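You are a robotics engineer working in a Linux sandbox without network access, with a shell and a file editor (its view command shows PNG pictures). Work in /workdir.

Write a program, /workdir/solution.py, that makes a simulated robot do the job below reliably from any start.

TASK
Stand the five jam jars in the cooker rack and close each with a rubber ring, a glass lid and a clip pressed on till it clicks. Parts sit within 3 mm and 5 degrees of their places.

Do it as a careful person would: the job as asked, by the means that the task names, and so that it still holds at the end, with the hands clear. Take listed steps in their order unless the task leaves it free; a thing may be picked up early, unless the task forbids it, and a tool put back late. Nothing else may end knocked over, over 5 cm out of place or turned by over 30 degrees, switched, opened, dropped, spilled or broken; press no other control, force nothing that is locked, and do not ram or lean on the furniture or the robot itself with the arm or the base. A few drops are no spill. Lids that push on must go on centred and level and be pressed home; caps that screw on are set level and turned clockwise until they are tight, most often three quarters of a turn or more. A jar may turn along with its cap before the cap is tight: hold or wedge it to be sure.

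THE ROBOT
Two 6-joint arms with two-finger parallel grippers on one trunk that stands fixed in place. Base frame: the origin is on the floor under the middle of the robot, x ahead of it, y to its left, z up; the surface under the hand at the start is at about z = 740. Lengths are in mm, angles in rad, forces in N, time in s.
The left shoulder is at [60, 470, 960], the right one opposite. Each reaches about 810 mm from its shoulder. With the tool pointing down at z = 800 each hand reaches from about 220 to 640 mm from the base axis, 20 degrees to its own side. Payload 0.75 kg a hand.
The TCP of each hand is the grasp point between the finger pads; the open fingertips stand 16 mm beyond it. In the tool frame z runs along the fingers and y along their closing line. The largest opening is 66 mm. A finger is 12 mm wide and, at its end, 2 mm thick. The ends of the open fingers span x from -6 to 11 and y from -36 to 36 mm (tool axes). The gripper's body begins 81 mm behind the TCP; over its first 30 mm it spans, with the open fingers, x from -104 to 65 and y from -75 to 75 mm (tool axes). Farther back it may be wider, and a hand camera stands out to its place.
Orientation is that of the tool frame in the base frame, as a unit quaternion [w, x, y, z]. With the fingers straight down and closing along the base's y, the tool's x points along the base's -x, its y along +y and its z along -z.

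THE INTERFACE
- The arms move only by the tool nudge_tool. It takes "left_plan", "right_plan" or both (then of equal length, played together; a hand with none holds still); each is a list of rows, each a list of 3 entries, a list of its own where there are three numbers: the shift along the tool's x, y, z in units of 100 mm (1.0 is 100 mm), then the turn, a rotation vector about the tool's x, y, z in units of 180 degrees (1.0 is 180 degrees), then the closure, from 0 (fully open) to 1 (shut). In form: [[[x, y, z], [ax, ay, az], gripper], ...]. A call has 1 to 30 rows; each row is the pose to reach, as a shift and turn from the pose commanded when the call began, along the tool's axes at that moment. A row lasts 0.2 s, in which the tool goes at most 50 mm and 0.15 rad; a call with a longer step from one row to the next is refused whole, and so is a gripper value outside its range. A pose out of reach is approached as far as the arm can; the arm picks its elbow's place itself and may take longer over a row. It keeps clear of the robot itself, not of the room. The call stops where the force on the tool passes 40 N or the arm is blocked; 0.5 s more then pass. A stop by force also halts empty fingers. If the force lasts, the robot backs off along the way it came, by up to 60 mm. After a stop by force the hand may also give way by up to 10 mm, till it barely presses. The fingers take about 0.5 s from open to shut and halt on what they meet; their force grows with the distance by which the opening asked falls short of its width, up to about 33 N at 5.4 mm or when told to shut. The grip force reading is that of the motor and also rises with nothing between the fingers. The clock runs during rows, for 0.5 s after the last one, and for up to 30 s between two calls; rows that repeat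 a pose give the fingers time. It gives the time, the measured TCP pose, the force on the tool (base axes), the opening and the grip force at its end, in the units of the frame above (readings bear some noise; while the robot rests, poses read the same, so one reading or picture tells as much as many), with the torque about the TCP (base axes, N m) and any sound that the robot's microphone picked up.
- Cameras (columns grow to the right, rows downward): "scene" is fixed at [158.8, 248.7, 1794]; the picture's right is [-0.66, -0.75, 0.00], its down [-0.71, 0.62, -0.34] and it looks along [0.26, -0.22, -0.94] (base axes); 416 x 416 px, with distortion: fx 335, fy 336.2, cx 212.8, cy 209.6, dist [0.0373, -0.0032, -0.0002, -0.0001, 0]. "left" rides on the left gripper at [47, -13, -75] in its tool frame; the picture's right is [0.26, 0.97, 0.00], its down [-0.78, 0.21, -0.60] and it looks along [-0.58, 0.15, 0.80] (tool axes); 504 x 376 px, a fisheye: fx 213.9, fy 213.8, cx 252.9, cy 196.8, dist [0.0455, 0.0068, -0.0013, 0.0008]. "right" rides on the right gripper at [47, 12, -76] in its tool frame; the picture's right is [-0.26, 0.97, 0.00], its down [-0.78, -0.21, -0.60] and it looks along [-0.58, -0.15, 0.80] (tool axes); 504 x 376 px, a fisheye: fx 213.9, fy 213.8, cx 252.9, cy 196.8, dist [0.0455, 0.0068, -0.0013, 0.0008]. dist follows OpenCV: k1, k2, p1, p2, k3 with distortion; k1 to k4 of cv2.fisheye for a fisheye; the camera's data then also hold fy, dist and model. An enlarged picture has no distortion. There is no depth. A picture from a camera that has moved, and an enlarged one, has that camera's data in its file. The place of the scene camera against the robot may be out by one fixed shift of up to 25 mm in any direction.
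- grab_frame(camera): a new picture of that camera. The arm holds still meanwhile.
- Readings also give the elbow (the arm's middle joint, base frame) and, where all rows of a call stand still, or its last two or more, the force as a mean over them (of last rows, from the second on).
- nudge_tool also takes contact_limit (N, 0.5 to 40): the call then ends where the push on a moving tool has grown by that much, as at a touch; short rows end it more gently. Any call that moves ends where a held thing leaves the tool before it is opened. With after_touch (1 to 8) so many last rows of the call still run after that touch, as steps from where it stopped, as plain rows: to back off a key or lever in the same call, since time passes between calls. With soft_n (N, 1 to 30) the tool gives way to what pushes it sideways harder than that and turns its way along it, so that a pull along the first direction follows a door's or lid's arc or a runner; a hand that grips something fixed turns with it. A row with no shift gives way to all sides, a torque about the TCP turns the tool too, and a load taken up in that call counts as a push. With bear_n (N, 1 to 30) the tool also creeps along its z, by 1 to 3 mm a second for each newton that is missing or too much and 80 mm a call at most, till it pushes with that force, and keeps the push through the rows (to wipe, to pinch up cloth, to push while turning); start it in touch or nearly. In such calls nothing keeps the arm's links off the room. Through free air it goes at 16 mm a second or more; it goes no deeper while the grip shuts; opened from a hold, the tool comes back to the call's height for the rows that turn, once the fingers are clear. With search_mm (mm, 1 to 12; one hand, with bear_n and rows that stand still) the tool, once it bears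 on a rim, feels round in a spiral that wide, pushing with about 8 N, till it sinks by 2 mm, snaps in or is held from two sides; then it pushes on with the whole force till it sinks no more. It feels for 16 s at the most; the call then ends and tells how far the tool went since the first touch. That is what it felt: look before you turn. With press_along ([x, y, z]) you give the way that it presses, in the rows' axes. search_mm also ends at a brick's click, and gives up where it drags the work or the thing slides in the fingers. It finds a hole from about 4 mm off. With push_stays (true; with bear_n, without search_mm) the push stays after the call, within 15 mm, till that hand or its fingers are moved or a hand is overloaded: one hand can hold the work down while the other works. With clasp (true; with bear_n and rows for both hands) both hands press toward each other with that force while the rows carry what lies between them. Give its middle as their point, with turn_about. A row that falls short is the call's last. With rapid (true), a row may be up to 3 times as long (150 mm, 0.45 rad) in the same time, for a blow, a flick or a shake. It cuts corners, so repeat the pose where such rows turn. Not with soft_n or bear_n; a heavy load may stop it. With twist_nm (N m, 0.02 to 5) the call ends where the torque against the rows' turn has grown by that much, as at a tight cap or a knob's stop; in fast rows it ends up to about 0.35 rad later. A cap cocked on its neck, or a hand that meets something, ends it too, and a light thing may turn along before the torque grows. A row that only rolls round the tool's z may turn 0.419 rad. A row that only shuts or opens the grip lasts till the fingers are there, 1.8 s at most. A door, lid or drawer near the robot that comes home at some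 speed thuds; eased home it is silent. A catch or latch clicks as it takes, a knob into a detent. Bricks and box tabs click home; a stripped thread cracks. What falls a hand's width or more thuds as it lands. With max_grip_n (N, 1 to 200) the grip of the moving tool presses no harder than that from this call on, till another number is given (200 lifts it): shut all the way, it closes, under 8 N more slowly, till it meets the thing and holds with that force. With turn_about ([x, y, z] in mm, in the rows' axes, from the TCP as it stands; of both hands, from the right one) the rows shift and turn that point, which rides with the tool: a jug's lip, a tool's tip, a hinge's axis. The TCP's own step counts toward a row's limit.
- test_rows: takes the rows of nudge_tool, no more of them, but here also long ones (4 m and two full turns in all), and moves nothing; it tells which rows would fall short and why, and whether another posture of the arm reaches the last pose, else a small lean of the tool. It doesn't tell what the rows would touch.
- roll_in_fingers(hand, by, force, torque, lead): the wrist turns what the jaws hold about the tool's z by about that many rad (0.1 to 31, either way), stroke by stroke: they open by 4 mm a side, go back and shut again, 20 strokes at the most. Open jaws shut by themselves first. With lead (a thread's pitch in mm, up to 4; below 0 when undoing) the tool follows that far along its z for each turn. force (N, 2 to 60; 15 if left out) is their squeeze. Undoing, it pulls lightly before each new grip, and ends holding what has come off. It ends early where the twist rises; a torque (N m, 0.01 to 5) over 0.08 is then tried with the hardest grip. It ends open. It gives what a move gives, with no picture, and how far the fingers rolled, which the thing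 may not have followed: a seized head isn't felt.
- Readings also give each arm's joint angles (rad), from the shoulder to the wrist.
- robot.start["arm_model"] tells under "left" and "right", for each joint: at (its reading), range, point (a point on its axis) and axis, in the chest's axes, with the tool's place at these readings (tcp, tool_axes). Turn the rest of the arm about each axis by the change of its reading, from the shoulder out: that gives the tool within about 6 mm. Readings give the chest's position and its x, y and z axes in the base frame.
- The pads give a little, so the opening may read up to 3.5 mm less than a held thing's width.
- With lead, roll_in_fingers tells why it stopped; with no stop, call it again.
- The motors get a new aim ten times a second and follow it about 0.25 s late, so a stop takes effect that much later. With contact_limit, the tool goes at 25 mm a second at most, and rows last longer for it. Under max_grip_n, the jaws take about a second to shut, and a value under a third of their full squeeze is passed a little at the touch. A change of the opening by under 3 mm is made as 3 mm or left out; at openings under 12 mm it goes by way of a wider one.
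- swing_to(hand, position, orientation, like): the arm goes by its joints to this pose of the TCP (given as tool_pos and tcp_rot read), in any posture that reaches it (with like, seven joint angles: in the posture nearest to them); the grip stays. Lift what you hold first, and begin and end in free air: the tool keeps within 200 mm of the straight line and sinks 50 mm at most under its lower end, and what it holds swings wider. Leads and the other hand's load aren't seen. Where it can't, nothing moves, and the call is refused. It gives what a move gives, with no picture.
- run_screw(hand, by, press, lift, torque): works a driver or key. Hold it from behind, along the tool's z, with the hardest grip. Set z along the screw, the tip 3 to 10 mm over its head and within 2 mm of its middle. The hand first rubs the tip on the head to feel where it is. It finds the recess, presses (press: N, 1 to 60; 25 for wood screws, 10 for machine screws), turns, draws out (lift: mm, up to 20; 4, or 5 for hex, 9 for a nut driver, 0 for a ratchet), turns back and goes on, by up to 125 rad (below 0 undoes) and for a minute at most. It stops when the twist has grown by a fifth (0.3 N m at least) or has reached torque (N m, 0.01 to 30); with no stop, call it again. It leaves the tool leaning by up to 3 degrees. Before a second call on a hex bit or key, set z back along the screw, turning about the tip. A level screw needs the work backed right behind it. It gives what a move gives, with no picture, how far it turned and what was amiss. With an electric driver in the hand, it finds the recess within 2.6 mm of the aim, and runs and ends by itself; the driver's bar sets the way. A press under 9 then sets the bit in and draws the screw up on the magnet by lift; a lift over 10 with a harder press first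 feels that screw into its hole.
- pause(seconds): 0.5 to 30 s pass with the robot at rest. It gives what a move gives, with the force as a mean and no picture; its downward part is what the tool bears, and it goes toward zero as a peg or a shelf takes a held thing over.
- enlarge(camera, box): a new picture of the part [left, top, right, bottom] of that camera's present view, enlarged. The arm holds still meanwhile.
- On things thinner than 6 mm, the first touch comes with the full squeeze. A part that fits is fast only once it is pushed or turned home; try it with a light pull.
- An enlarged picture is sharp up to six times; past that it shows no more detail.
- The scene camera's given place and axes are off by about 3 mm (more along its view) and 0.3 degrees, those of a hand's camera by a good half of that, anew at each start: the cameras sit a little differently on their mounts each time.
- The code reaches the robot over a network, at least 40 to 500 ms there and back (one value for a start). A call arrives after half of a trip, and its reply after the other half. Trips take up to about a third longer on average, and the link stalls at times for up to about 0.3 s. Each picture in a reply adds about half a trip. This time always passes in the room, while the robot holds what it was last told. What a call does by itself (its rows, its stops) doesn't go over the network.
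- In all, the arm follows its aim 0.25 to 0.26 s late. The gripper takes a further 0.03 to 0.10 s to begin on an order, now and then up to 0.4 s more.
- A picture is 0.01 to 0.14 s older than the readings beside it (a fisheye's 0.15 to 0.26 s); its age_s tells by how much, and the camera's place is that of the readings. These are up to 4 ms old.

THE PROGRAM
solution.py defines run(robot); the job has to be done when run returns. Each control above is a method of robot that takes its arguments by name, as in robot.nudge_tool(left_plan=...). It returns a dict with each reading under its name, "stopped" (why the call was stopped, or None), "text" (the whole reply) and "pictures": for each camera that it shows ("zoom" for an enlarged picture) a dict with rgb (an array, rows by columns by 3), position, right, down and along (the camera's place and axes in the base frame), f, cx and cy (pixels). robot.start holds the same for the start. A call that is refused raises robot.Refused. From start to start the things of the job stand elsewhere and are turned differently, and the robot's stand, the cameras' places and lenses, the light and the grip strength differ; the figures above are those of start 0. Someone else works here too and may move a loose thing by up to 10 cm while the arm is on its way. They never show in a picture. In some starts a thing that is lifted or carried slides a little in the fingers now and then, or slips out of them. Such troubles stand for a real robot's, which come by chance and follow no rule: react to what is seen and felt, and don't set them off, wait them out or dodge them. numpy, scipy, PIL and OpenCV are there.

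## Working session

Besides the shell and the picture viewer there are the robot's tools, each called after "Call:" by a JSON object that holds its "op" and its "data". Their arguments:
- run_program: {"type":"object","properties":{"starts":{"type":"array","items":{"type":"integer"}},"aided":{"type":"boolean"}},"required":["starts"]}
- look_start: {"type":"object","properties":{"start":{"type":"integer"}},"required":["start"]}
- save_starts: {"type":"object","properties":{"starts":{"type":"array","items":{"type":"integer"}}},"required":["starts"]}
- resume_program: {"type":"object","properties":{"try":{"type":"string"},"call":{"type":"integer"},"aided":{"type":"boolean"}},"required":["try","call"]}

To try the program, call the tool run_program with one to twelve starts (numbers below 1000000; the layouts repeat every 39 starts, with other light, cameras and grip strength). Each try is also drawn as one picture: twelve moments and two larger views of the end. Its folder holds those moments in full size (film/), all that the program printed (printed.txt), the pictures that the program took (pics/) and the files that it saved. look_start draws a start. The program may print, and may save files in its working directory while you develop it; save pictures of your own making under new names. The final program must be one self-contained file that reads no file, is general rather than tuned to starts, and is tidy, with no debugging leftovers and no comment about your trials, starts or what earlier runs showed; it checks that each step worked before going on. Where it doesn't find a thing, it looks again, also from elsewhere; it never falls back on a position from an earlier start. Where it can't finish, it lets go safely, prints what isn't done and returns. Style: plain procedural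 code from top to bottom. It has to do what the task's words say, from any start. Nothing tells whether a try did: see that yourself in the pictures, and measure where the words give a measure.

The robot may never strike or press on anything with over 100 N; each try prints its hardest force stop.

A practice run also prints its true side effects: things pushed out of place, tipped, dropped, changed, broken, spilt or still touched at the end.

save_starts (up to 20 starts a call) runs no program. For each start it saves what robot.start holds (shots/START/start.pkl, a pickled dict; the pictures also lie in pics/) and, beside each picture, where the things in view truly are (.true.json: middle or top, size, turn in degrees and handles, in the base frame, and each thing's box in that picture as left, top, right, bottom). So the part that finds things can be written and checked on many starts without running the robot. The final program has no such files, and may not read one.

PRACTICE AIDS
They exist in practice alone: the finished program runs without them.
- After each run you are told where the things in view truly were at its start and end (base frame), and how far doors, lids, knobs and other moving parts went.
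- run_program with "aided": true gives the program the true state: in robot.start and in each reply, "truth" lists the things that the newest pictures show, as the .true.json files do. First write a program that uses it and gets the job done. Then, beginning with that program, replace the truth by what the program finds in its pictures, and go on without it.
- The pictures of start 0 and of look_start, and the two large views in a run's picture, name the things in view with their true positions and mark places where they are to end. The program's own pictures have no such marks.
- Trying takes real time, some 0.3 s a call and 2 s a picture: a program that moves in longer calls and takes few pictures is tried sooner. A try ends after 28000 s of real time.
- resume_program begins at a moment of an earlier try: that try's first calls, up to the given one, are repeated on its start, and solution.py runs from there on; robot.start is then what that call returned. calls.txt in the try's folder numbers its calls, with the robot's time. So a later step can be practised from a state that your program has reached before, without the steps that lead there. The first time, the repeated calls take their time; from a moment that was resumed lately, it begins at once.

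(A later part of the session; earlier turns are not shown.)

```bash
cd /workdir && cat src/d_world.py
```

```text
# ---------------------------------------------------------------- what lies where

KINDS = ("jar", "ring", "lid", "clip")
SEAT = {"socket": PLATE, "jar": PLATE, "ring": PLATE + FLANGE, "lid": PLATE + FLANGE + 2, "clip": PLATE + FLANGE + 13.4}
STACK_TOP = (SOCKET_TOP, PLATE + 66, PLATE + 66, PLATE + 73, PLATE + 76)
ARCH_TOP = PLATE + 87
RING_STAND = TABLE + 20.0
OVERHEAD = 895.0
CELL = 5.0
CELLS = plan_grid(np.array([550.0, 100.0, TABLE]), 800, CELL)
MAP = {"bare": np.zeros(CELLS.shape[:2], bool), "height": np.zeros(CELLS.shape[:2]), "room": np.zeros(CELLS.shape[:2]), "stands": []}
PARTS = []
STACKS = []


def cell_of(points):
    return tuple(np.moveaxis(np.clip(np.round((points - CELLS[0, 0])[..., :2] / CELL).astype(int), 0, len(CELLS) - 1), -1, 0))


def map_large_things():
    """Give a height to what hides much of the table: the rings' board is low, the card behind the rack rises steeply."""
    solid = cv2.morphologyEx(np.uint8(~MAP["bare"]), cv2.MORPH_OPEN, cv2.getStructuringElement(cv2.MORPH_ELLIPSE, (15, 15)))
    labels, board = cv2.connectedComponents(solid)[1], np.zeros(solid.shape, bool)
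    MAP["stands"] = [part["pose"][0] for part in PARTS if part["pose"][0][2] > TABLE + 10]
    for place in MAP["stands"]:
        board |= (solid > 0) & (labels == labels[cell_of(place)]) & (apart(CELLS, place) < 120)
    ahead = CELLS - RACK["centre"]
    card = (solid > 0) & ~board & (ahead[..., 0] > 125) & (abs(ahead[..., 1]) < 380)
    rise = np.minimum(3 * CELL * cv2.distanceTransform(solid, cv2.DIST_L2, 5), 260)
    MAP["height"] = np.maximum(cv2.dilate(card * (TABLE + rise), np.ones((5, 5))), board * (TABLE + 10))
    MAP["room"] = CELL * cv2.distanceTransform(1 - solid, cv2.DIST_L2, 5)


def middle_of(part):
    return placed(part["pose"], MIDDLE[part["kind"]])


def remember(kind, pose, quality, seated=False, misfits=0):
    """Note a part, how surely it was seen, whether it sits in its place, and how often it would not go on."""
    PARTS.append(dict(kind=kind, pose=pose, quality=quality, seated=seated, misfits=misfits))


def forget(part):
    PARTS[:] = [other for other in PARTS if other is not part]


def parts_at(stack):
    return [part for part in PARTS if apart(part["pose"][0], stack["place"]) < 35]


def rack_cylinders(done):
    """Upright cylinders round the rack's handles and its stacks with so many parts each, as rows of x, y, radius and top."""
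    rows = [(*place[:2], 15, PLATE + 35) for place in on_rack(HANDLES)]
    rows += [(*stack["place"][:2], 29.5, STACK_TOP[count]) for stack, count in zip(STACKS, done)]
    return rows + [(*stack["place"][:2], 18, ARCH_TOP) for stack, count in zip(STACKS, done) if count == len(KINDS)]


def obstacles(without=None):
    """Cylinders round all that stands on the rack and the table, without those at a given place."""
    rows = rack_cylinders([stack["done"] for stack in STACKS]) + [(*place[:2], 27, RING_STAND + 3) for place in MAP["stands"]]
    for part in PARTS:
        points = placed(part["pose"], outline_of(part["kind"], 12)[0])
        rows.append((*middle_of(part)[:2], apart(points, middle_of(part)).max(), points[:, 2].max()))
    return np.array([row for row in np.array(rows) if without is None or apart(row, without) > 10])


def ground_under(points):
    return np.maximum(MAP["height"][cell_of(points)], np.where(apart(points, RACK["centre"]) < PLATE_RADIUS + 3, PLATE, TABLE))


def hand_points(gap):
    """Points on the fingers and on the gripper's body, in the tool frame."""
    rail = [(x, y, -81) for x in (-25, 25) for y in np.linspace(-75, 75, 7)]
    camera = [(x, y, z) for x, z in ((45, -75), (65, -75), (65, -111), (55, -150)) for y in (-38, -13, 13, 38)]
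    block = [(x, y, z) for x, z in ((-55, -81), (-80, -81), (-104, -81), (-104, -111), (-55, -150)) for y in (-30, 0, 30)]
    return np.vstack([finger_points(gap), rail, camera, block])


def clearance(poses, points, cylinders):
    """For each of many tool poses, the least distance of the tool's points from the things on the table."""
    world = poses[0][:, None] + points @ undone(poses[1])
    ground = ground_under(world)
    least = world[..., 2] - ground + 25 * ((ground < RING_STAND) & (world[..., 2] > ground - 3))
    for cylinder in cylinders[apart(cylinders[:, None], poses[0]).min(1) < 220]:
        least = np.minimum(least, np.maximum(apart(world, cylinder) - cylinder[2], world[..., 2] - cylinder[3]))
    return least.min(1)


def overhead(hand, pose):
    """The pose lifted over all that stands on the table, and drawn in a little where the arm is stretched."""
    rise = np.maximum(OVERHEAD - pose[0][..., 2:], 0)
    outward = (pose[0] - HAND * pose[1][..., 2] - shoulder(hand)) * [1, 1, 0]
    reach = np.linalg.norm(outward, axis=-1, keepdims=True)
    return pose[0] + rise * (UP - np.clip((reach - 540) / 300, 0, 0.15) * outward / reach), pose[1]


def travel(robot, hand, goal, like=None):
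    """Rise, swing over everything and come down to a pose; False if the move was stopped."""
    arm = ARM[hand]
    if true_pose(hand)[0][2] < OVERHEAD - 15 and not follow(robot, hand, [overhead(hand, true_pose(hand))], 20):
        return False
    end = joints_to_reach(hand, overhead(hand, goal), joints_to_reach(hand, goal) if like is None else like)
    points = np.vstack([hand_points(66), arm["load"]])
    for rise in np.arange(0, 0.65, 0.1):
        middle = (arm["q"] + end) / 2 + rise * np.array([0, -1, 0.5, 0, 0, 0])
        path = np.vstack([np.linspace(arm["q"], middle, 12), np.linspace(middle, end, 12)])
        room = clearance(tool_at(hand, path.T, arm["faults"]), points, obstacles())
        if room.min() > min(40, room[0] - 3, room[-1] - 3):
            break
    if (rise > 0 and not swing(robot, hand, middle)) or not swing(robot, hand, end):
        return False
    return goal[0][2] > OVERHEAD or follow(robot, hand, [goal], 20)


def park(robot, hand):
    pose = np.array([260.0, -560.0 * SIDE[hand], 1010.0]), aim(-0.3 * SIDE[hand], 0.1)
    for _ in range(2):
        if not ARM[hand]["parked"]:
            ARM[hand]["parked"] = travel(robot, hand, pose) if STACKS else swing(robot, hand, joints_to_reach(hand, pose))
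    return ARM[hand]["parked"]


def make_way_for(robot, hand):
    return park(robot, "left" if hand == "right" else "right")


def look_over(robot, centre, swivel=0.0, aside=0.0):
    """A picture of a patch of the table from high above, or from a little aside; None where neither hand gets one."""
    for hand in sorted(SIDE, key=lambda hand: apart(centre, shoulder(hand))):
        pose = vantage(hand, centre + aside, 330, swivel, lean=0.15 if centre[0] < 700 else 0.5, high=0.5)
        if pose is not None and pose[0][2] > OVERHEAD - 15 and make_way_for(robot, hand) and travel(robot, hand, pose):
            return look(robot, hand, circle(centre + 10 * UP, 145))
    return None


def note_parts(view, centre):
    """Add the loose parts that a picture shows; of two sightings at one place the better one counts."""
    for kind, height in (("jar", TABLE), ("lid", TABLE), ("clip", TABLE), ("ring", RING_STAND), ("ring", TABLE)):
        for quality, pose in spot(view, kind, at_height(centre, height), 170, 6):
            if kind == "ring":
                pose = tab_turned(view, pose) or pose
            rivals = [other for other in PARTS if apart(middle_of(other), middle_of(dict(kind=kind, pose=pose))) < 45]
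            if (quality > (0.7 if kind == "clip" else 0.6) and apart(pose[0], RACK["centre"]) > PLATE_RADIUS + 15
                    and all(quality > other["quality"] for other in rivals)):
                for rival in rivals:
                    forget(rival)
                remember(kind, pose, quality)


def note_stray_ring(robot, view, centre):
    """Where a picture shows a ring that is not known, look at it from two more sides and note how it lies."""
    known = [part["pose"] for part in PARTS if part["kind"] == "ring"]
    known += [(at_height(stack["place"], SEAT["ring"]), rot_z(stack["tab"])) for stack in STACKS if stack["done"] > 1]
    rough, cover = ring_by_colour([view], at_height(centre, TABLE + 45), 160, known)
    say("stray", cover, rough and rough[0])  #dev
    if cover > 0.3 and MAP["height"][cell_of(rough[0])] < TABLE + 60:
        views = [look_over(robot, at_height(rough[0], TABLE), aside=60 * flat(angle)) for angle in (1.2, -1.2)]
        pose = locate_ring([*filter(None, views), view], (rough[0], np.eye(3)), known)
        if pose is not None:
            remember("ring", pose, 1.5)


def sight(robot, hand, kind, near):
    """The pose of a part from an enlarged picture, or None if it is not about where it should be."""
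    points = [circle(placed(near, MIDDLE[kind]) + side * HEIGHT[kind] / 2 * UP, 52) for side in (-1, 1)]
    return locate(look(robot, hand, np.vstack(points), 2), kind, near)


def note_upset_part(robot, view, centre, kind):
    """Enlarge what looks like a jar or a clip and belongs to nothing known, and note how it lies."""
    for place in blobs(view, kind, centre, 170)[:6]:
        known = [middle_of(part) for part in PARTS] + [at_height(stack["place"], PLATE + 30) for stack in STACKS if stack["done"]]
        on_table = MAP["height"][cell_of(place)] < TABLE + 60 and (kind == "jar" or apart(place, RACK["centre"]) > PLATE_RADIUS + 12)
        if missing(kind) > 0 and on_table and all(apart(place, other) > 38 for other in known):
            pose = sight(robot, view["hand"], kind, (at_height(place, TABLE), np.eye(3)))
            if pose is not None and all(apart(placed(pose, MIDDLE[kind]), other) > 38 for other in known):
                remember(kind, pose, 1.5)


def missing(kind):
    """How many parts of a kind are neither in the rack nor seen."""
    return sum(stack["done"] <= KINDS.index(kind) for stack in STACKS) - sum(part["kind"] == kind for part in PARTS)


def patches(shift=0.0):
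    """Middles of overlapping patches that cover the table, in an order that keeps the way short."""
    return [np.array([x + shift, y + shift, TABLE]) for k, y in enumerate(range(630, -451, -180)) for x in (330, 520, 710)[::1 - k % 2 * 2]]


def survey(robot, centres, swivel=0.0, wanted=()):
    """Look over these patches, or only till no part of the wanted kinds is missing."""
    for centre in centres:
        if wanted and all(missing(kind) <= 0 for kind in wanted):
            break
        view = look_over(robot, centre, swivel)
        if view is not None:
            MAP["bare"] |= is_table(sample(log_colours(view, 1.5), project(view, CELLS))) & (apart(CELLS, centre) < 260)
            for kind in UPSETS:
                if kind in wanted:
                    note_upset_part(robot, view, centre, kind)
            if "ring" in wanted and missing("ring") > 0:
                note_stray_ring(robot, view, centre)
            note_parts(view, centre)
            if wanted:
                drop_false_parts()


def drop_false_parts():
    """Forget what lies on the card, and the weakest sightings where there are too many."""
    PARTS[:] = sorted((part for part in PARTS if part["quality"] > 1 or MAP["height"][cell_of(part["pose"][0])] < TABLE + 20), key=lambda part: part["quality"])
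    for part in PARTS[:]:
        if missing(part["kind"]) < 0:
            forget(part)


def follow_rack(view):
    """Shift the rack and its stacks to where a picture from above shows its holes, if that is elsewhere."""
    match = match_holes(view, RACK["centre"], 150, RACK["yaw"] + np.radians(np.arange(-36, 36, 4)))
    if match is None:
        return
    holes, seen = match[0] - match[0].mean(0), match[1] - match[1].mean(0)
    yaw = np.arctan2(np.cross(holes, seen)[:, 2].sum(), (holes * seen).sum())
    centre = (match[1] - match[0] @ rot_z(yaw).T).mean(0)
    say("rack seen", centre - RACK["centre"], np.degrees(wrap(yaw - RACK["yaw"])))  #dev
    if apart(centre, RACK["centre"]) + 76 * abs(wrap(yaw - RACK["yaw"])) > 3:
        for stack in STACKS:
            stack.update(place=centre + rot_z(yaw - RACK["yaw"]) @ (stack["place"] - RACK["centre"]), tab=stack["tab"] + yaw - RACK["yaw"])
        RACK.update(centre=centre, yaw=yaw)
```

```bash
cd /workdir && cat src/e_plan.py
```

```text
# ---------------------------------------------------------------- choosing a hand, a hold and a way

YAWS = np.radians(np.arange(0, 360, 15))
SUMS = (np.arange(24)[:, None] + np.arange(24)) % 24
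LEANS = ((8, 0.3), (20, 0.0), (32, 0.2), (43, 0.6), (53, 1.5))
FINGERTIP = np.array([[-1.35, 0, 16], [9, 0, 16]])
HOVER = 45.0
RELAY_COST = 3.0
ASTRIDE = np.array([7.0, 0, 0]), rot_y(-np.pi / 2)
TIPPED = {kind: [(height * UP, rot_y(side * angle)) for side in (-1, 1)] for kind, height, angle in (("lid", 42, 2.0), ("clip", 14, 0.9))}
TAB_HOLD = 26.4
ONE_TURN = np.where(YAWS == 0, 0, np.inf)


def tips_at(point, axes):
    """The tool pose with these axes whose fingertips stand on both sides of a point and reach down to its height."""
    place = point - axes @ [3.85 - 4.1 * np.clip(axes[2, 0] / 0.48, -1, 1), 0, 16]
    return place + (point[2] - placed((place, axes), FINGERTIP)[:, 2].min()) * UP, axes


def new_hold(pose, gap, widths, cost, pinch=None):
    """A tool pose in a part's frame, the opening before and on the part, the cost by turn about the part, and any point pinched."""
    return dict(pose=pose, gap=gap, widths=widths, cost=cost + 0 * YAWS, pinch=pinch)


def by_the_tab(azimuth, lean, depth, cost):
    """A hold on the edges of a ring's tab, at its root, where it is widest; the inner corners reach this far below it."""
    axes = aim(azimuth, np.radians(lean))
    corner, higher = finger_points(0)[[0, 4] if azimuth else [2, 6]] @ axes.T
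    overhang = max(0, (corner[0] - higher[0]) / (higher[2] - corner[2])) * (depth + 2)
    return new_hold((np.array([TAB_HOLD + overhang, 0, -depth]) - corner, axes), 32, (8, 15.5), cost + ONE_TURN)


def pinches(point, wall, widths, cost):
    """Holds on a wall that runs this way through a point; they serve to move a part, not to fit it."""
    return [new_hold(tips_at(point, aim(azimuth, np.radians(lean))), 17, widths, cost + extra, point)
            for azimuth in (wall, wall + np.pi) for lean, extra in LEANS + ((48, 1.0), (60, 2.0), (67, 2.5))]


def holds_of(kind):
    """Glass is taken across from any side. A ring stays round only when held by its tab. A clip is fitted by its legs."""
    if kind == "ring":
        holds = [by_the_tab(np.pi, lean, min(2.7, 8 - 10.35 * np.sin(np.radians(lean))), cost) for lean, cost in LEANS]
        holds += [by_the_tab(np.pi, lean, 2, 2.0) for lean in (0, -12)]
        holds += [by_the_tab(0.0, lean, 2, 2.0 + cost) for lean, cost in LEANS]
        return holds + pinches(np.array([24.6, 0, -2]), np.pi / 2, (0.5, 10), np.where(np.cos(YAWS) < 0.8, 2.0, np.inf))
    if kind == "clip":
        axes = aim(0.0, np.radians(-40))
        holds = [new_hold((np.array([-6.0, 0, 6]) - axes @ FINGERTIP.mean(0), axes), 66, (58, 64), ONE_TURN)]
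        for a, b in ((CLIP_LINE[k], CLIP_LINE[k + 1]) for k in (2, 4, 5, 6, 8)):
            holds += pinches(at_height((a + b) / 2, 7), heading(b - a), (0.5, 4), 0.3 + ONE_TURN)
        return holds
    return [new_hold(tips_at((48 if kind == "jar" else 2) * UP, aim(0.0, np.radians(lean))), 66, (52, 58), cost) for lean, cost in LEANS]


HOLDS = {kind: holds_of(kind) for kind in KINDS}


def tool_for(frames, hold):
    """The tool's pose on a part in this frame, or in each of many; on a part that leans, a pinch stays upright and goes deeper."""
    if hold["pinch"] is not None:
        axes, deeper = rot_z(heading(frames[1][..., 0])), np.minimum(10 * apart(frames[1][..., 2], 0 * UP), 3)
        frames = frames[0] + (frames[1] - axes) @ hold["pinch"] - deeper[..., None] * UP, axes
    return composed(frames, hold["pose"])


def reach_cost(hand, poses):
    """How awkward it is for the arm to come down to each pose; infinite where it cannot."""
    q = joints_to_reach(hand, poses, rounds=2)
    margin = joint_margin(hand, q)
    for higher in (raised(poses, HOVER), overhead(hand, poses)) if margin.max() > 0 else ():
        there = joints_to_reach(hand, higher, q, rounds=2)
        margin = np.where((joint_margin(hand, there) > 0) & (abs(there - q)[[3, 5]].max(0) < 0.9), margin, -1)
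    return np.where(margin > 0, 4.4 * np.exp(-margin / 0.08) + 0.3 * q[3] ** 2 + 0.03 * q[5] ** 2, np.inf)


def strain(holds, frames, cylinders):
    """Costs by hand, hold and frame of having the tool at a part that lies in each of these frames; grazing something is a last resort."""
    poses = [tool_for(frames, hold) for hold in holds]
    room = np.array([clearance(pose, hand_points(hold["gap"]), cylinders) - 2 for pose, hold in zip(poses, holds)])
    poses = tuple(np.concatenate(part) for part in zip(*poses))
    reach = np.array([reach_cost(hand, poses).reshape(room.shape) for hand in SIDE])
    if any(hold["gap"] < 66 for hold in holds):
        reach += 2.0 * (clearance(raised(poses, HOVER), finger_points(66), cylinders).reshape(room.shape) < 3)
    return reach + np.select([room > 0, room > -5], [4 * np.exp(-abs(room) / 5), 14 - 3 * room], np.inf)


def hover_over(pose):
    """The lowest of a few heights over a pose at which the fingers can be wide open."""
    heights = HOVER + np.arange(0, 80, 15)
    room = clearance((pose[0] + np.outer(heights, UP), pose[1]), finger_points(66), obstacles())
    return heights[np.argmax(np.r_[room[:-1], np.inf] > 3)]


def turned_round(pose, turns=YAWS):
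    axes = pose[1] @ rot_z(turns)
    return pose[0] + 0 * axes[..., 0], axes


def seat_of(kind, stack):
    """The frames, by yaw, that a part may have on a stack."""
    return composed(turned_round((at_height(stack["place"], SEAT[kind]), np.eye(3))), ASTRIDE if kind == "clip" else LEVEL)


def tab_cost(angle):
    """The cost of a clip whose legs stand square to this angle from a ring's tab."""
    gap = np.degrees(np.arcsin(abs(np.cos(angle))))
    return np.where(gap < 32, np.inf, 0.5 * (gap < 48))


def seat_costs(kind, stack, holds):
    """Costs by hand, hold, the hold's turn about the part, and yaw of putting a part on a stack."""
    cylinders, fitting = obstacles(stack["place"]), [hold for hold in holds if hold["pinch"] is None]
    costs = np.full((2, len(holds), 24, 24), np.inf)
    costs[:, :len(fitting)] = strain(fitting, seat_of(kind, stack), cylinders)[..., SUMS]
    if kind == "clip":
        costs += tab_cost(YAWS - stack["tab"])
    if kind == "ring":
        for_clip = strain(HOLDS["clip"][:1], seat_of("clip", stack), cylinders)[:, 0, SUMS] + tab_cost(YAWS)[:, None]
        for_clip = np.minimum(for_clip.min(1), 8).sum(0)
        costs += for_clip - for_clip.min()
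    return costs


def pick_costs(part, cylinders):
    """Costs by hand, hold and turn of taking a part."""
    holds = HOLDS[part["kind"]]
    return strain(holds, turned_round(part["pose"]), cylinders) + [hold["cost"] for hold in holds]


def free_spots():
    """Places on the bare table near the robot, well clear of everything."""
    spots, cylinders = CELLS[::4, ::4][MAP["room"][::4, ::4] > 44], np.vstack([obstacles(), (*RACK["centre"][:2], PLATE_RADIUS, PLATE)])
    spots = spots[((apart(spots[:, None], cylinders) - cylinders[:, 2]).min(1) > 46) & (spots[:, 0] < 520) & (abs(spots[:, 1]) < 420)]
    chosen = []
    for place in sorted(spots, key=lambda place: abs(place[1]) + 0.5 * abs(place[0] - 330)):
        if all(apart(place, other) > 25 + 2 * len(chosen) for other in chosen):
            chosen.append(place)
    return chosen


def cheapest(parts, picks, ends, tries=0):
    """The cheapest move of one of the parts to one of the ends, each given as (costs, frames, stack); varied after many tries."""
    totals = np.array(picks)[:, None] + np.array([costs.min(-1) for costs, _, _ in ends])
    totals += np.random.default_rng(tries).uniform(0, max(0, tries - 3), (len(parts), 1) + totals.shape[2:4] + (1,))
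    p, e, h, f, o = np.unravel_index(totals.argmin(), totals.shape)
    (costs, frames, stack), kind = ends[e], parts[p]["kind"]
    y = costs[h, f, o].argmin()
    return dict(cost=totals.min(), part=parts[p], kind=kind, hand=list(SIDE)[h], hold=HOLDS[kind][f], turn=YAWS[o],
                stack=stack, end=(frames[0][y], frames[1][y]))


def plan_move(parts, stack, directly=True):
    """The next move that brings one of the parts to a stack: directly, or to a place from where that goes well.

    Such a place is a free spot on the table or, for a ring, another open jar.
    """
    kind = parts[0]["kind"]
    holds = HOLDS[kind]
    picks = [pick_costs(part, obstacles(middle_of(part))) for part in parts]
    seat = seat_costs(kind, stack, holds)
    ends = [(seat if directly else seat + np.inf, seat_of(kind, stack), stack)]
    onward = (seat.min(-1) + [hold["cost"] for hold in holds])[..., None]
    if max(onward.min(), np.min(picks)) < np.inf and cheapest(parts, picks, ends)["cost"] > RELAY_COST + np.min(picks) + onward.min():
        frames = [turned_round((place, np.eye(3))) for place in free_spots()]
        relays = [(strain(holds, at, obstacles())[..., SUMS], at, None) for at in frames]
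        for jar in STACKS if kind == "ring" else ():
            if jar["done"] == 1 and jar is not stack and not parts_at(jar):
                relays.append((seat_costs(kind, jar, holds), seat_of(kind, jar), jar))
        for costs, frames, jar in relays:
            worth = np.minimum((costs + onward).min((0, 1, 2)), onward.min() + 12)
            ends.append((costs + worth + RELAY_COST, frames, jar))
    move = cheapest(parts, picks, ends, stack["tries"])
    return move if move["cost"] < np.inf else None


def upset_holds(kind, upset):
    """Holds on a part that lies the wrong way: glass is taken across its rim, a clip anyhow by its arch or a leg, whichever is up."""
    azimuths, gap, widths = np.radians([0, 180]), 66, (52, 58)
    points = [placed(upset, 57 * UP) - 9 * UP if kind == "jar" else 2 * UP]
    if kind == "clip":
        azimuths, gap, widths = np.radians(np.r_[30:151:30, 210:331:30]), 32, (0.5, 22)
        points = [31 * UP] if upset[1][2, 0] > 0 else [np.array([0, y, 24]) for y in (-29.4, 29.4)]
    return [new_hold(composed(inverted(upset), tips_at(point, aim(azimuth, lean))), gap, widths, 0.0)
            for point in points for azimuth in azimuths for lean in np.radians(np.arange(-50, 61, 10))]


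def plan_righting(part):
    """The move that rights a part on a free spot: a jar is stood up; a clip or a lid is tipped past its edge and let go.

    A jar that the arm cannot stand up at once is laid there, turned so that it can.
    """
    kind, turns = part["kind"], YAWS if part["kind"] == "lid" else YAWS[:1]
    upset = max(UPSETS.get(kind, [LEVEL]), key=lambda upset: upset[1][2] @ part["pose"][1][2])
    holds, ends = upset_holds(kind, upset), []
    picks = strain(holds, turned_round(part["pose"], turns), obstacles(middle_of(part)))
    easiest = np.argsort(picks.min((0, 2)))[:30]
    holds, picks = [holds[k] for k in easiest], picks[:, easiest]
    for place in free_spots():
        for righted in [composed(tipped, upset) for tipped in TIPPED[kind]] if kind in TIPPED else [LEVEL]:
            frames = composed(turned_round((place, np.eye(3))), righted)
            ends.append((strain(holds, frames, obstacles()), frames))
        if kind == "jar":
            frames = composed(turned_round((place, np.eye(3))), upset)
            costs = strain(holds, frames, obstacles())
            ends.append((costs + (costs + ends[-1][0].min(2, keepdims=True)).min((0, 1)) + RELAY_COST, frames))
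    totals = np.array([picks[..., None] + costs[:, :, None] for costs, _ in ends])
    if not np.isfinite(totals).any():
        return None
    e, h, f, o, y = np.unravel_index(totals.argmin(), totals.shape)
    return dict(cost=totals.min(), part=part, kind=kind, hand=list(SIDE)[h], hold=holds[f], turn=turns[o], stack=None,
                end=turned_round((ends[e][1][0][y], ends[e][1][1][y]), -turns[o]))


def in_the_racks_lee(part):
    """Whether a part will be much harder to take once the rack is full."""
    empty, full = (np.array(rack_cylinders([count] * len(STACKS))) for count in (0, len(KINDS)))
    return pick_costs(part, full).min() > pick_costs(part, empty).min() + RELAY_COST
```

```bash
cd /workdir && cat src/f_job.py; cat src/dev.py; cat exp/full.py exp/drop.py; cat ed.py build.sh st.sh
```

```text
# ---------------------------------------------------------------- taking and putting

UNDER = {"jar": "socket", "ring": "jar", "lid": "ring", "clip": "lid"}
ENTRY = {"jar": 19, "ring": 20, "lid": 8, "clip": 29}
STIFFNESS = np.array([330, 330, 330, 100, 140, 40])
PADS = FINGERTIP.mean(0) - 4 * UP, np.eye(3)
SLIDES = [np.array([x, 0, z, 0, pitch, 0]) for x in (0, -4, 4) for z in (0, 5) for pitch in (0, -0.25, 0.25)]
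TAB_TAPER = 0.4
TAB_GAP = 12.6 + TAB_TAPER * (27.1 - TAB_HOLD)


def lowest_tip(pose):
    return placed(pose, FINGERTIP)[:, 2].min()


def angle_between(a, b):
    return np.linalg.norm(turn_vector(a[1] @ b[1].T))


def in_hand(view, move, held):
    """A held part's pose in the tool frame as the picture shows it, or None; it may have slid or swung between the pads.

    The fingers hide most of a ring, but their opening tells where on its tapered tab they are; it levels itself on the jar.
    """
    kind, hand = move["kind"], move["hand"]
    if kind == "ring":
        held = composed(held, (np.array([(ARM[hand]["gap"] - move["grip"]) / TAB_TAPER, 0, 0]), np.eye(3)))
        move["grip"] = ARM[hand]["gap"]
    tool, between, fits = tool_of(view, hand), composed(inverted(PADS), held), []
    points, along = solid_outline(kind, placed(inverted(composed(tool, held)), view["place"]))
    outline, pads = (placed(between, points), along @ between[1].T), composed(tool, PADS)
    for slide in SLIDES[:1] if kind == "ring" else SLIDES:
        spread = [2, 1.5, 0.5, 0.02, 0.02, 0.04] if kind == "ring" else [2.5, 2, 2.5, 0.02, 0.12 if fits else 0.03, 0.04]
        pose, quality = fit_outline(view, outline, moved(pads, slide), spread)
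        fits.append((quality - 0.008 * np.linalg.norm(pose[0] - pads[0]) - 0.1 * angle_between(pose, pads) - 0.04 * bool(fits), pose))
    score, pose = max(fits, key=lambda fit: fit[0])
    note(view, "held" if pose is fits[0][1] else "HELD WIDE", kind, composed(pose, between), score, composed(tool, held))  #dev
    if score < 0.3:
        return held if kind == "ring" else None
    return composed(inverted(tool), composed(pose, between))


def is_gripping(move):
    low, high = move["hold"]["widths"]
    return low < ARM[move["hand"]]["gap"] < high


def rise(robot, hand, height):
    return true_pose(hand)[0][2] > OVERHEAD - 30 or follow(robot, hand, [raised(true_pose(hand), height)], 8)


def let_go(robot, move):
    """Open the fingers, lift them clear and open them all the way."""
    hand = move["hand"]
    set_gap(robot, hand, move["hold"]["gap"])
    ARM[hand]["load"] = np.zeros((0, 3))
    rise(robot, hand, hover_over(true_pose(hand)))
    if move["hold"]["gap"] < 66:
        set_gap(robot, hand, 66)


def take(robot, move):
    """Shut the fingers on a part; gives its pose in the tool frame, or None with the hand open and clear."""
    hand, kind, part, hold = move["hand"], move["kind"], move["part"], move["hold"]
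    planned = tool_for(turned_round(part["pose"], move["turn"]), hold)
    if not (make_way_for(robot, hand) and travel(robot, hand, raised(planned, hover_over(planned)), joints_to_reach(hand, planned))):
        return None
    pose = sight(robot, hand, kind, part["pose"])
    if pose is None:
        forget(part)
        return None
    part.update(pose=pose, quality=2.0, seated=False)
    goal = tool_for(turned_round(pose, move["turn"]), hold)
    if apart(goal[0], planned[0]) > 10 or angle_between(goal, planned) > 0.25:
        return None
    if hold["gap"] < 66:
        set_gap(robot, hand, hold["gap"])
    entry = np.clip(pose[0][2] + min(HEIGHT[kind], FLANGE) + 3 - lowest_tip(goal), 7, 22)
    if lower(robot, hand, goal, entry, FINGERTIP.mean(0)):
        if apart(true_pose(hand)[0], goal[0]) > 2.5:
            follow(robot, hand, [goal], 4, touching=True)
        set_gap(robot, hand, 0)
        move["grip"] = TAB_GAP - TAB_TAPER * (placed(true_pose(hand), PADS[0]) - placed(goal, PADS[0])) @ pose[1][:, 0]
        forget(part)
        say("grip", kind, ARM[hand]["gap"], "miss", true_pose(hand)[0] - goal[0], "F", ARM[hand]["force"], move["grip"])  #dev
        if is_gripping(move):
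            return composed(inverted(true_pose(hand)), pose)
    say("NOT GRIPPED", true_pose(hand)[0] - goal[0], "F", ARM[hand]["force"])  #dev
    let_go(robot, move)
    return None


def has_snapped():
    return any("snap" in sound or "click" in sound for sound in HEARD)


def press(robot, hand, point):
    """Push straight down through a point of the tool, harder and harder till something snaps; then ease off."""
    arm = ARM[hand]
    heights = composed(tool_at(hand, arm["q"][:, None] + 1e-4 * np.eye(6, 7), arm["faults"]), (point, np.eye(3)))[0][:, 2]
    torques = (heights[6] - heights[:6]) / 0.1
    start = joints_for(hand, arm["sent"], arm["q"])
    p0 = true_pose(hand)  #dev
    for force in range(6, 48, 4):
        if has_snapped() or send(robot, hand, [tool_at(hand, start + force * torques / STIFFNESS)] * 3)["stopped"]:
            break
        if has_snapped() or force > 40: say("press", force, "F", arm["force"], "moved", placed(true_pose(hand), point) - placed(p0, point), np.degrees(angle_between(p0, true_pose(hand))), HEARD)  #dev
    rest = tool_at(hand, arm["q"] + lag_for(hand, arm["q"], 0))
    send(robot, hand, [blend(arm["sent"], rest, part) for part in (0.35, 0.7, 1, 1)])
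    return has_snapped()


def come_over(robot, move, goal, height):
    """Carry the held part to this height over a pose of the tool; False if it is no longer in the fingers as it was taken."""
    hand = move["hand"]
    return is_gripping(move) and travel(robot, hand, raised(goal, height), joints_to_reach(hand, goal)) and is_gripping(move)


def fit_on(robot, move, held):
    """Bring a held part down on its stack, and press a clip home; gives the part's pose there, or None."""
    hand, kind, stack, end = move["hand"], move["kind"], move["stack"], move["end"]
    below = at_height(stack["place"], SEAT[UNDER[kind]]), np.eye(3)
    for _ in range(3):
        if not come_over(robot, move, composed(end, inverted(held)), ENTRY[kind] + 27):
            return None
        points = placed(composed(true_pose(hand), held), outline_of(kind)[0])
        view = look(robot, hand, np.vstack([points, placed(below, outline_of(UNDER[kind])[0])]), 20)
        held, before = in_hand(view, move, held), held
        seen, quality = fit_outline(view, outline_of(UNDER[kind]), below, [4, 4, 1.5 * (kind in ("lid", "clip")), 0, 0, 0])
        note(view, "under", UNDER[kind], seen, quality, below)  #dev
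        if held is None or quality < 0.3:
            return None
        if angle_between(held, before) > 0.1:
            costs = seat_costs(kind, stack, [dict(move["hold"], pose=inverted(held))])[list(SIDE).index(hand), 0, 0]
            if costs.min() == np.inf:
                return None
            end = tuple(part[costs.argmin()] for part in seat_of(kind, stack))
            continue
        there = end[0] + seen[0] - below[0], end[1]
        goal = raised(composed(there, inverted(held)), 1.5 if kind == "ring" else -1.0)
        point = placed(held, [-15, 0, 7] if kind == "clip" else 0 * UP)
        HEARD.clear()
        down = lower(robot, hand, goal, ENTRY[kind], point)
        say("down", down, "miss", placed(true_pose(hand), point) - placed(goal, point), "F", ARM[hand]["force"], ARM[hand]["gap"])  #dev
        if down and (kind != "clip" or press(robot, hand, point)):
            return there
        move["part"]["misfits"] += 1
        rise(robot, hand, 32)
    return None


def set_down(robot, move, goal):
    """Lower a held part to where it can rest; one that has slid down or hangs in a pinch gets there earlier."""
    hand = move["hand"]
    if not travel(robot, hand, raised(goal, HOVER), joints_to_reach(hand, goal)):
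        return False
    lower(robot, hand, goal, 12, FINGERTIP.mean(0))
    return ARM[hand]["gap"] > 0.4 and (move["hold"]["pinch"] is not None or true_pose(hand)[0][2] < goal[0][2] + 20)


def clip_in_place(robot, hand, end):
    """Whether a picture shows a clip astride the lid as planned."""
    view = look(robot, hand, placed(end, outline_of("clip")[0]), 35)
    pose, quality = fit_part(view, "clip", end, [3, 3, 3, 0.1, 0.1, 0.1])
    note(view, "left", "clip", pose, quality, end)  #dev
    return quality > 0.65 and np.linalg.norm(pose[0] - end[0]) < 6


def is_seated(kind, pose, end):
    return abs(pose[0][2] - end[0][2]) < 2.5 and apart(pose[0], end[0]) < (6 if kind == "jar" else 3.5) and pose[1][2, 2] > np.cos(0.07)


def carry_out(robot, move):
    """Make one move and look at the result; False if it did not work. A part that will not go on is put back."""
    hand, kind, part, stack = move["hand"], move["kind"], move["part"], move["stack"]
    TAG[0] = kind  #dev
    say("MOVE", kind, hand, round(np.degrees(np.arcsin(-move["hold"]["pose"][1][2, 0]))), move["hold"]["gap"], move["cost"], move["part"]["pose"][0], "->", move["end"][0], "seat" if stack else "relay")  #dev
    held = take(robot, move)
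    if held is None:
        return False
    taken_at, end = true_pose(hand), None
    ARM[hand]["load"] = placed(held, circle(0 * UP, 34, 8))
    rise(robot, hand, 32)
    if stack:
        end = fit_on(robot, move, held)
    elif is_gripping(move) and set_down(robot, move, tool_for(turned_round(move["end"], move["turn"]), move["hold"])):
        end = move["end"]
    worked = end is not None
    if not worked: say("PUT FAILED", ARM[hand]["gap"])  #dev
    if not worked and ARM[hand]["gap"] > 0.4 and set_down(robot, move, taken_at):
        end = part["pose"]
    let_go(robot, move)
    if end is None:
        return False
    snapped = worked and kind == "clip" and stack is not None
    if snapped:
        pose = end if clip_in_place(robot, hand, end) else None
    else:
        pose = sight(robot, hand, kind, end)
    if pose is not None:
        seated = snapped or (worked and kind != "clip" and is_seated(kind, pose, end))
        if worked:
            part["misfits"] = part["misfits"] + (not seated) if stack else 0
        remember(kind, pose, 2.0, seated, part["misfits"])
    return worked and pose is not None


# ---------------------------------------------------------------- the job

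MOST_TRIES = 9


def get_bearings(robot):
    """Find the rack and learn on it how both arms and their fingers differ from their readings."""
    park(robot, "right")
    park(robot, "left")
    first = find_rack(robot)
    if first is None:
        return False
    for hand in sorted(SIDE, key=lambda hand: hand != first):
        calibrated = calibrate(robot, hand)
        park(robot, hand)
        say("calibrated", hand, len(ARM[hand]["located"]))  #dev
        if not calibrated:
            return False
        ARM[hand]["balance"] = white_balance(ARM[hand]["views"])
        measure_fingers(robot, hand)
    find_handles(ARM["left"]["views"] + ARM["right"]["views"])
    STACKS[:] = [dict(place=place, done=0, tab=0.0, tries=0) for place in on_rack(SOCKETS)]
    return True


def search(robot, kinds, near):
    """Go over the table from new vantages, the nearest first, for as long as a part of these kinds is missing."""
    for shift, swivel in ((80, 0.5), (0, 0.0), (-60, -0.5)):
        survey(robot, sorted(patches(shift), key=lambda centre: apart(centre, near) // 200), swivel, kinds)


def look_again(robot, kind, places, stack=None):
    """After a move has failed: see whether the rack has shifted, what stands on it, and where a lost part lies."""
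    TAG[0] = "again"  #dev
    places = [at_height(place, TABLE) for place in places]
    survey(robot, places[:1] + [place for place in places if apart(place, places[0]) > 100], 0.0, [kind])
    view = look_over(robot, RACK["centre"])
    if view is not None:
        follow_rack(view)
        if kind == "ring" and missing(kind) > 0:
            note_stray_ring(robot, view, RACK["centre"])
        if stack and kind != "clip" and missing(kind) > 0 and not parts_at(stack):
            seat = at_height(stack["place"], SEAT[kind]), np.eye(3)
            pose = locate(view, kind, seat)
            if pose is not None:
                remember(kind, pose, 1.0, is_seated(kind, pose, seat))
    search(robot, [kind], places[-1])


def attempt(robot, move):
    if not carry_out(robot, move):
        look_again(robot, move["kind"], [move["part"]["pose"][0], true_pose(move["hand"])[0]], move["stack"])


def is_wrong_way_up(part):
    """A lid on its back looks much as it should, but will not go on."""
    return part["misfits"] >= 3 if part["kind"] == "lid" else is_upset(part["kind"], part["pose"])


def work_on(robot, stack):
    """Take one step toward the next part of a stack."""
    kind = KINDS[stack["done"]]
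    here = [part for part in parts_at(stack) if part["kind"] == kind]
    for part in here:
        if part["seated"]:
            forget(part)
            stack.update(done=stack["done"] + 1, tries=0, place=at_height(part["pose"][0], PLATE) if kind != "clip" else stack["place"])
            if kind == "ring":
                stack["tab"] = heading(part["pose"][1][:, 0])
            return
    stack["tries"] += 1
    parts = here or [part for part in PARTS if part["kind"] == kind]
    upright = [part for part in parts if not is_wrong_way_up(part)]
    move = next(filter(None, map(plan_righting, filter(is_wrong_way_up, parts))), None) or (plan_move(upright, stack) if upright else None)
    if move is not None:
        return attempt(robot, move)
    say("NO MOVE", kind, [part["pose"][0] for part in parts])  #dev
    stack["tries"] += MOST_TRIES // 2 if parts else MOST_TRIES
    for part in parts:
        forget(part)
    if parts:
        look_again(robot, kind, [part["pose"][0] for part in parts], stack)


def precedence(stack):
    """All jars, then all rings, lids and clips; each time first the stack that the others would be in the way of."""
    return stack["done"], (1, -1, -1, 0)[stack["done"]] * stack["place"][1] - stack["place"][0]


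def fill_rack(robot):
    """Clear the rack's surroundings, then build the stacks; one that was given up gets a second round at the end."""
    for part in PARTS[:]:
        move = plan_move([part], STACKS[0], directly=False) if in_the_racks_lee(part) else None
        if move is not None:
            attempt(robot, move)
    for _ in range(2):
        while unfinished := [stack for stack in STACKS if stack["done"] < len(KINDS) and stack["tries"] < MOST_TRIES]:
            if len({stack["done"] for stack in STACKS}) == 1 and not any(stack["tries"] for stack in STACKS): keep()  #dev
            work_on(robot, min(unfinished, key=precedence))
        for stack in STACKS:
            stack["tries"] = 0


def run(robot):
    set_up_arms(robot)
    if get_bearings(robot):
        TAG[0] = "survey"  #dev
        survey(robot, patches())
        map_large_things()
        drop_false_parts()
        say("missing", [missing(kind) for kind in KINDS], RACK)  #dev
        search(robot, KINDS, RACK["centre"])
        keep()  #dev
        fill_rack(robot)
    else:
        print("Not done: the cooker rack could not be found and measured, so nothing was moved.")
    for hand in SIDE:
        park(robot, hand)
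    for stack in STACKS:
        if stack["done"] < len(KINDS):
            print("Not done: the place near x %.0f, y %.0f lacks its %s." % (*stack["place"][:2], ", ".join(KINDS[stack["done"]:])))


# ---- development only
import pickle, sys, time, traceback
np.set_printoptions(precision=1, suppress=True, linewidth=220)
LOG=[]; OUT=open('out.txt','w'); NCALL=[0]; CAP=[1200]
def say(*a):
    print(f'[{NCALL[0]}]',*[round(float(x),2) if isinstance(x,(float,np.floating)) else x for x in a],file=OUT); OUT.flush()
class Spy:
    def __init__(s,r): s.r=r; s.start=r.start; s.Refused=r.Refused; s.truth=r.start.get('truth')
    def __getattr__(s,n):
        f=getattr(s.r,n)
        def g(**kw):
            if NCALL[0]>CAP[0]: raise RuntimeError('cap')
            rep=f(**kw); NCALL[0]+=1
            if 'left_tool_pos' in rep and n!='enlarge': LOG.append(dict(n=n,call=NCALL[0],hands=[h for h in SIDE if h+'_plan' in kw or kw.get('hand')==h],rep={k:v for k,v in rep.items() if k not in ('pictures','truth','text')}))
            if 'truth' in rep: s.truth=rep['truth']
            if rep.get('stopped'): say('STOP',rep['stopped'][:200])
            for l in rep['text'].split('\n'):
                if any(w in l for w in ('sound','click','thud','heard','short','reach','slid')) and l!='heard: snap': say('TEXT',l[:200])
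            return rep
        return g
_send=send
def send(robot,hand,poses,closures=None,**o):
    n=len(LOG); r=_send(robot,hand,poses,closures,**o); LOG[-1]['cmd']=[joints_for(hand,p,ARM[hand]['q']) for p in poses]; LOG[-1]['hand']=hand; LOG[-1]['q']=ARM[hand]['q']; LOG[-1]['tag']=TAG[0]; return r
def keep(name='state'):
    A={h:dict(a,views=[]) for h,a in ARM.items()}
    pickle.dump((A,RACK,PARTS,STACKS,MAP,NCALL[0]),open(f'{name}_{NCALL[0]}.pkl','wb')); say('kept',name)
def restore(robot,path):
    a,r,p,st,m,n=pickle.load(open(path,'rb')); ARM.update(a); [x.setdefault('balance',np.ones(3)) for x in ARM.values()]; RACK.update(r); NCALL[0]=n; PARTS[:]=p; STACKS[:]=st; MAP.update(m); MAP["stands"]=m.get("stands") or [q["pose"][0] for q in p if q["pose"][0][2]>750 and q["pose"][0][2]<770]; [(q.setdefault('misfits',0),q.setdefault('seated',False)) for q in PARTS]
VIEWS=[]
_look=look
def look(robot,hand,points,margin=8):
    v=_look(robot,hand,points,margin); v['call']=NCALL[0]; v['tag']=TAG[0]; v['mount']=ARM[hand]['mount']; v['gap']=ARM[hand]['gap']; v['rack']=dict(RACK); v['tool']=tool_of(v,hand); VIEWS.append(v); return v
TAG=['']
def truth(robot,name): return [t for t in robot.start['truth'] if t['name']==name]
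job=run
def run(robot):
    robot=Spy(robot); t0=time.time()
    try: main(robot)
    except Exception: say(traceback.format_exc()); print('EXC')
    keep('end'); say('real',time.time()-t0,'cpu',time.process_time())
    say('DONE',[s['done'] for s in STACKS]); [v.update(fingers=v['fingers'].astype(np.uint8)) for v in VIEWS]; pickle.dump(VIEWS,open('views.pkl','wb')); pickle.dump(LOG,open('log.pkl','wb'))
def note(view,what,kind,pose,quality,expected):
    view.setdefault('fits',[]).append((kind,pose)); view.setdefault('notes',[]).append((what,kind,pose,quality,expected)); say(' ',what,kind,round(quality,2),pose[0]-expected[0],'deg',np.degrees(turn_vector(pose[1]@expected[1].T)))
def resume(robot,run):
    import glob
    f=sorted(glob.glob(f'/workdir/runs/{run}/state_*.pkl'),key=lambda f:int(f.split('_')[-1][:-4]))
    for p in f:
        a=pickle.load(open(p,'rb'))[0]
        if all(np.linalg.norm(a[h]['read'][0]-robot.start[h+'_tool_pos'])<4 for h in SIDE): restore(robot,p); return say('resumed',p)
    raise RuntimeError('no state')
main=job
# test of the recovery: the fingers open once or twice per kind somewhere on the way
CAP[0]=2400
RNG=np.random.default_rng(); PLAN={}; PENDING=[None]
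_carry=carry_out; _swing=swing; _follow=follow
def carry_out(robot,move):
    k=move['kind']; PLAN[k][0]+=1; PENDING[0]=RNG.choice(['rise','swing','swing','swing','down']) if PLAN[k][0] in PLAN[k][1] else None
    r=_carry(robot,move); PENDING[0]=None; return r
def drop(robot,hand,way):
    say('INJECT',PENDING[0],true_pose(hand)[0]); PENDING[0]=None; s=ARM[hand]['sent']; c=max(0,1-(ARM[hand]['gap']+9)/66)
    send(robot,hand,[(s[0]+way*k,s[1]) for k in (1,2,3,3,3)],[c]*5); set_gap(robot,hand,0); return False
def swing(robot,hand,q):
    if len(ARM[hand]['load']) and PENDING[0]=='swing':
        q0=ARM[hand]['q']; f=RNG.uniform(0,.9); _swing(robot,hand,q0+f*(q-q0)); d=tool_at(hand,q)[0]-ARM[hand]['read'][0]
        return drop(robot,hand,d/np.linalg.norm(d)*min(20,np.linalg.norm(d)/3)*[1,1,0])
    r=_swing(robot,hand,q)
    if len(ARM[hand]['load']) and PENDING[0]=='down': return drop(robot,hand,-5*UP)
    return r
def follow(robot,hand,goals,step=35.,touching=False):
    r=_follow(robot,hand,goals,step,touching)
    if len(ARM[hand]['load']) and PENDING[0]=='rise': return drop(robot,hand,RNG.uniform(3,14)*UP)
    return r
def main(robot):
    for k,n in DROPS.items(): PLAN[k]=[0,set(RNG.choice(np.arange(1,6),n,replace=False))]
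    job(robot)
DROPS=dict(jar=1,ring=1,lid=1,clip=1)
def sub(f,a,b):
    f='/workdir/src/'+f+'.py'; s=open(f).read(); assert s.count(a)==1,(f,a,s.count(a)); open(f,'w').write(s.replace(a,b))
def between(f,a,b,new):
    f='/workdir/src/'+f+'.py'; s=open(f).read(); i=s.index(a); j=s.index(b,i) if b else len(s); open(f,'w').write(s[:i]+new+s[j:])
#!/bin/bash
cd /workdir; cat src/[a-z]_*.py | grep -v '#dev$' > sol.py
if [ "$1" = final ]; then cp sol.py solution.py; else cat src/[a-z]_*.py src/dev.py $1 > solution.py; fi; python3 -m py_compile solution.py sol.py
#!/bin/bash
# anomalies of a run
for d in runs/$1_start*; do echo "== $d"; grep -E "INJECT|upset|FAILED|NOT GRIP|STOP|TEXT|NO MOVE|WIDE|down False|stray|REFUSED|Error|DONE" $d/out.txt | cut -c1-${2:-130} | grep -v "TEXT.*out of reach" | head -${3:-40}; done
```

```bash
cd /workdir && rm -rf src_old5 && cp -r src src_old5 && cat t60.py t14.py t55.py t56.py t45.py show2.py && ls runs | tail -30 && ls runs/037_start96 runs/037_start91 runs/037_start86 runs/037_start158
```

```text
import pickle,glob,collections
from sol import *
from t14 import state,balanced_views
np.set_printoptions(precision=2,suppress=True,linewidth=200)
S=collections.defaultdict(list)
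for d in sorted(glob.glob('runs/037*')+glob.glob('runs/029*')):
    state(d,0); 
    if '029' in d:
        for a in ARM.values(): a.pop('balance',None)
    for v in balanced_views(d):
        for what,kind,pose,q,e in v.get('notes',[]):
            if what=='under' and kind!='socket':
                v['fingers']=np.float32(v['fingers'])
                z=SEAT['ring']; ring=is_rubber(colours_at(v,circle(at_height(pose[0],z+2),24.6))).mean()
                c=colours_at(v, placed(pose, np.vstack([circle(10 * UP, r) for r in (8, 16, 23)])))
                S[kind].append((ring,has_colour(v,kind,pose),q,np.median(c[:,0]-c[:,1]),d[5:],v['call']))
for k,r in S.items():
    print(k,len(r),'has',np.mean([x[1] for x in r]),'ring share',np.percentile([x[0] for x in r],[0,2,10,50,90,98,100]),'r-g',np.percentile([x[3] for x in r],[0,2,10,50,90,98,100]),'q',np.percentile([x[2] for x in r],[0,2,10,50]))
    print([(round(x[0],2),round(x[2],2),x[4],x[5]) for x in r if not x[1]][:20])
import pickle,sys,glob
from sol import *
from lib0 import *
from t12 import plan_picture
def state(d,k=0):
    a,r,p,st,m,n=pickle.load(open(sorted(glob.glob(d+'/state_*.pkl')+glob.glob(d+'/end_*.pkl'),key=lambda f:int(f.split('_')[-1][:-4]))[k],'rb')); ARM.update(a); RACK.update(r); PARTS[:]=p; STACKS[:]=st; MAP.update(m); MAP["stands"]=m.get("stands") or [q["pose"][0] for q in p if q["pose"][0][2]>750 and q["pose"][0][2]<770]; [(q.setdefault('misfits',0),q.setdefault('seated',False)) for q in PARTS]; return n
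if __name__=='__main__':
  ims=[]
  for d in sys.argv[1:]:
    d='runs/'+d; state(d); ims.append(plan_picture([v for v in pickle.load(open(d+'/views.pkl','rb')) if v['tag']=='survey']))
    print(d,[(p['kind'],p['pose'][0].round(),round(p['quality'],2)) for p in PARTS if p['quality']<.75])
  sheet(ims,'a',2)
def balanced_views(d):
    V=pickle.load(open(d+'/views.pkl','rb'))
    for h in SIDE:
        if 'balance' in ARM[h]: continue
        cal=[seen_from(v,h,s) for v in V if v['hand']==h and v['tag']=='' for q,s in ARM[h]['located'] if np.allclose(q,v['q'])]
        g=white_balance(cal)
        for v in V:
            if v['hand']==h: v['rgb']=np.uint8(np.minimum(v['rgb']*g,255))
    return V
from t53 import *
np.set_printoptions(precision=1,suppress=True,linewidth=200)
ims=[]
for d,kind,p,calls in (('029_start43','jar',(549,16),(220,355,379,403,477,1007,1022,1082)),('029_start42','clip',(775,505),(927,933,936,939))):
    state('runs/'+d,0); V={v['call']:v for v in balanced_views('runs/'+d)}
    for c in calls:
        v=V[c]; t=time.time(); v['fingers']=np.float32(v['fingers'])
        near=(np.array([*p,740.]),np.eye(3))
        up,qu=fit_upright(v,kind,near); us,q=fit_upset(v,kind,near); pose=locate(v,kind,near)
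        print(c,round(qu,2),round(q,2),placed(us,MIDDLE[kind]).round(1),(us[1][:,2]*100).round(),us[1][2,0].round(2),round(time.time()-t,1),None if pose is None else is_upset(kind,pose)); ims.append(draw(v,kind,us,'%d %.2f'%(c,q)))
sheet(ims,'a',4)
import pickle,time,sys
from sol import *
from t14 import state
np.set_printoptions(precision=1,suppress=True,linewidth=200)
state('runs/029_start43'); RACK['centre']=np.array([0,0,748.])
for kind in ('jar','clip'):
    S=pickle.load(open(f'sights_{kind}.pkl','rb')); S=sorted(S,key=lambda v:v['quality'])[:14]
    for v in S:
        v['fingers']=v['fingers'].astype(np.float32); t=time.time()
        if v['near'][0][2]>746: RACK['centre']=v['near'][0]
        else: RACK['centre']=np.array([0,0,748.])
        up,qu=fit_upright(v,kind,v['near']); us,q=fit_upset(v,kind,v['near'])
        print(kind,v['run'],v['call'],round(v['quality'],2),round(qu,2),round(q,2),v['near'][0],round(time.time()-t,1),flush=True)
# planner only: whole job with perfect execution, with the rack shifted and turned
import sys,time
from sol import *
from t14 import state
np.set_printoptions(precision=0,suppress=True,linewidth=200)
for d in sys.argv[2:]:
    state('runs/'+d); rng=np.random.default_rng(int(sys.argv[1])); t=time.time()
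    if int(sys.argv[1]):
        RACK['centre']=RACK['centre']+np.r_[rng.uniform(-10,25),rng.uniform(-25,25),0]; RACK['yaw']+=rng.uniform(-.35,.35)
        for s,p in zip(STACKS,on_rack(SOCKETS)): s['place']=p
    out=[]
    def do(m):
        forget(m['part']); end=m['end'] if m['kind']=='clip' or m['kind']=='ring' else (m['end'][0],np.eye(3)); out.append(f"{m['kind'][0]}{'' if m['stack'] else '~'}{m['cost']:.0f}"); return end
    for part in PARTS[:]:
        m=plan_move([part],STACKS[0],directly=False) if in_the_racks_lee(part) else None
        if m: remember(m['kind'],do(m),2)
    while un:=[s for s in STACKS if s['done']<4 and s['tries']<9]:
        s=min(un,key=precedence); kind=KINDS[s['done']]; here=[p for p in parts_at(s) if p['kind']==kind]
        if here:
            forget(here[0]); s.update(done=s['done']+1,tries=0)
            if kind=='ring': s['tab']=heading(here[0]['pose'][1][:,0])
            continue
        s['tries']+=1; m=plan_move([p for p in PARTS if p['kind']==kind],s)
        if m is None: out.append('NOMOVE'); s['tries']=9
        else: remember(kind,do(m),2)
    print(d,RACK['centre'][:2],[s['done'] for s in STACKS],' '.join(out),round(time.time()-t),flush=True)
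import pickle,sys
from sol import *
from lib0 import *
ims=[]; C={}
for a in sys.argv[3:]:
    r,c=a.split('/'); r='runs/0'+r.replace('_','_start')
    if r not in C: C[r]=pickle.load(open(r+'/views.pkl','rb'))
    for v in C[r]:
        if int(c.split(':')[0])<=v['call']<=int(c.split(':')[-1]):
            im=v['rgb'].copy()
            for kind,pose in v.get('fits',[]):
                for p in project(v,placed(pose,solid_outline(kind,(v["place"]-pose[0])@pose[1])[0][::3])): cv2.circle(im,tuple(np.int32(np.clip(p,-9,999).round())),1,(0,0,255),-1)
            cv2.putText(im,f"{a.split('/')[0]} {v['call']} {v['tag']}",(5,22),0,.7,(255,255,0),2); ims.append(im)
sheet(ims,'a',int(sys.argv[1]),int(sys.argv[2]))
028_start12
029_start39
029_start40
029_start41
029_start42
029_start43
029_start44
029_start47
029_start50
029_start53
029_start56
029_start57
029_start58
033_start118
033_start119
033_start158
033_start173
033_start86
033_start91
034_start42
035_start43
036_start17
037_start118
037_start119
037_start127
037_start158
037_start173
037_start86
037_start91
037_start96
runs/037_start158:
calls.txt
end_1362.pkl
film
film.png
log.pkl
out.txt
pics
printed.txt
solution.py
state_1078.pkl
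state_138.pkl
state_298.pkl
state_899.pkl
views.pkl

runs/037_start86:
calls.txt
end_1650.pkl
film
film.png
log.pkl
out.txt
pics
printed.txt
solution.py
state_135.pkl
state_316.pkl
views.pkl

runs/037_start91:
calls.txt
end_1157.pkl
film
film.png
log.pkl
out.txt
pics
printed.txt
solution.py
state_138.pkl
state_329.pkl
state_494.pkl
state_647.pkl
views.pkl

runs/037_start96:
calls.txt
end_906.pkl
film
film.png
log.pkl
out.txt
pics
printed.txt
solution.py
state_138.pkl
views.pkl
```

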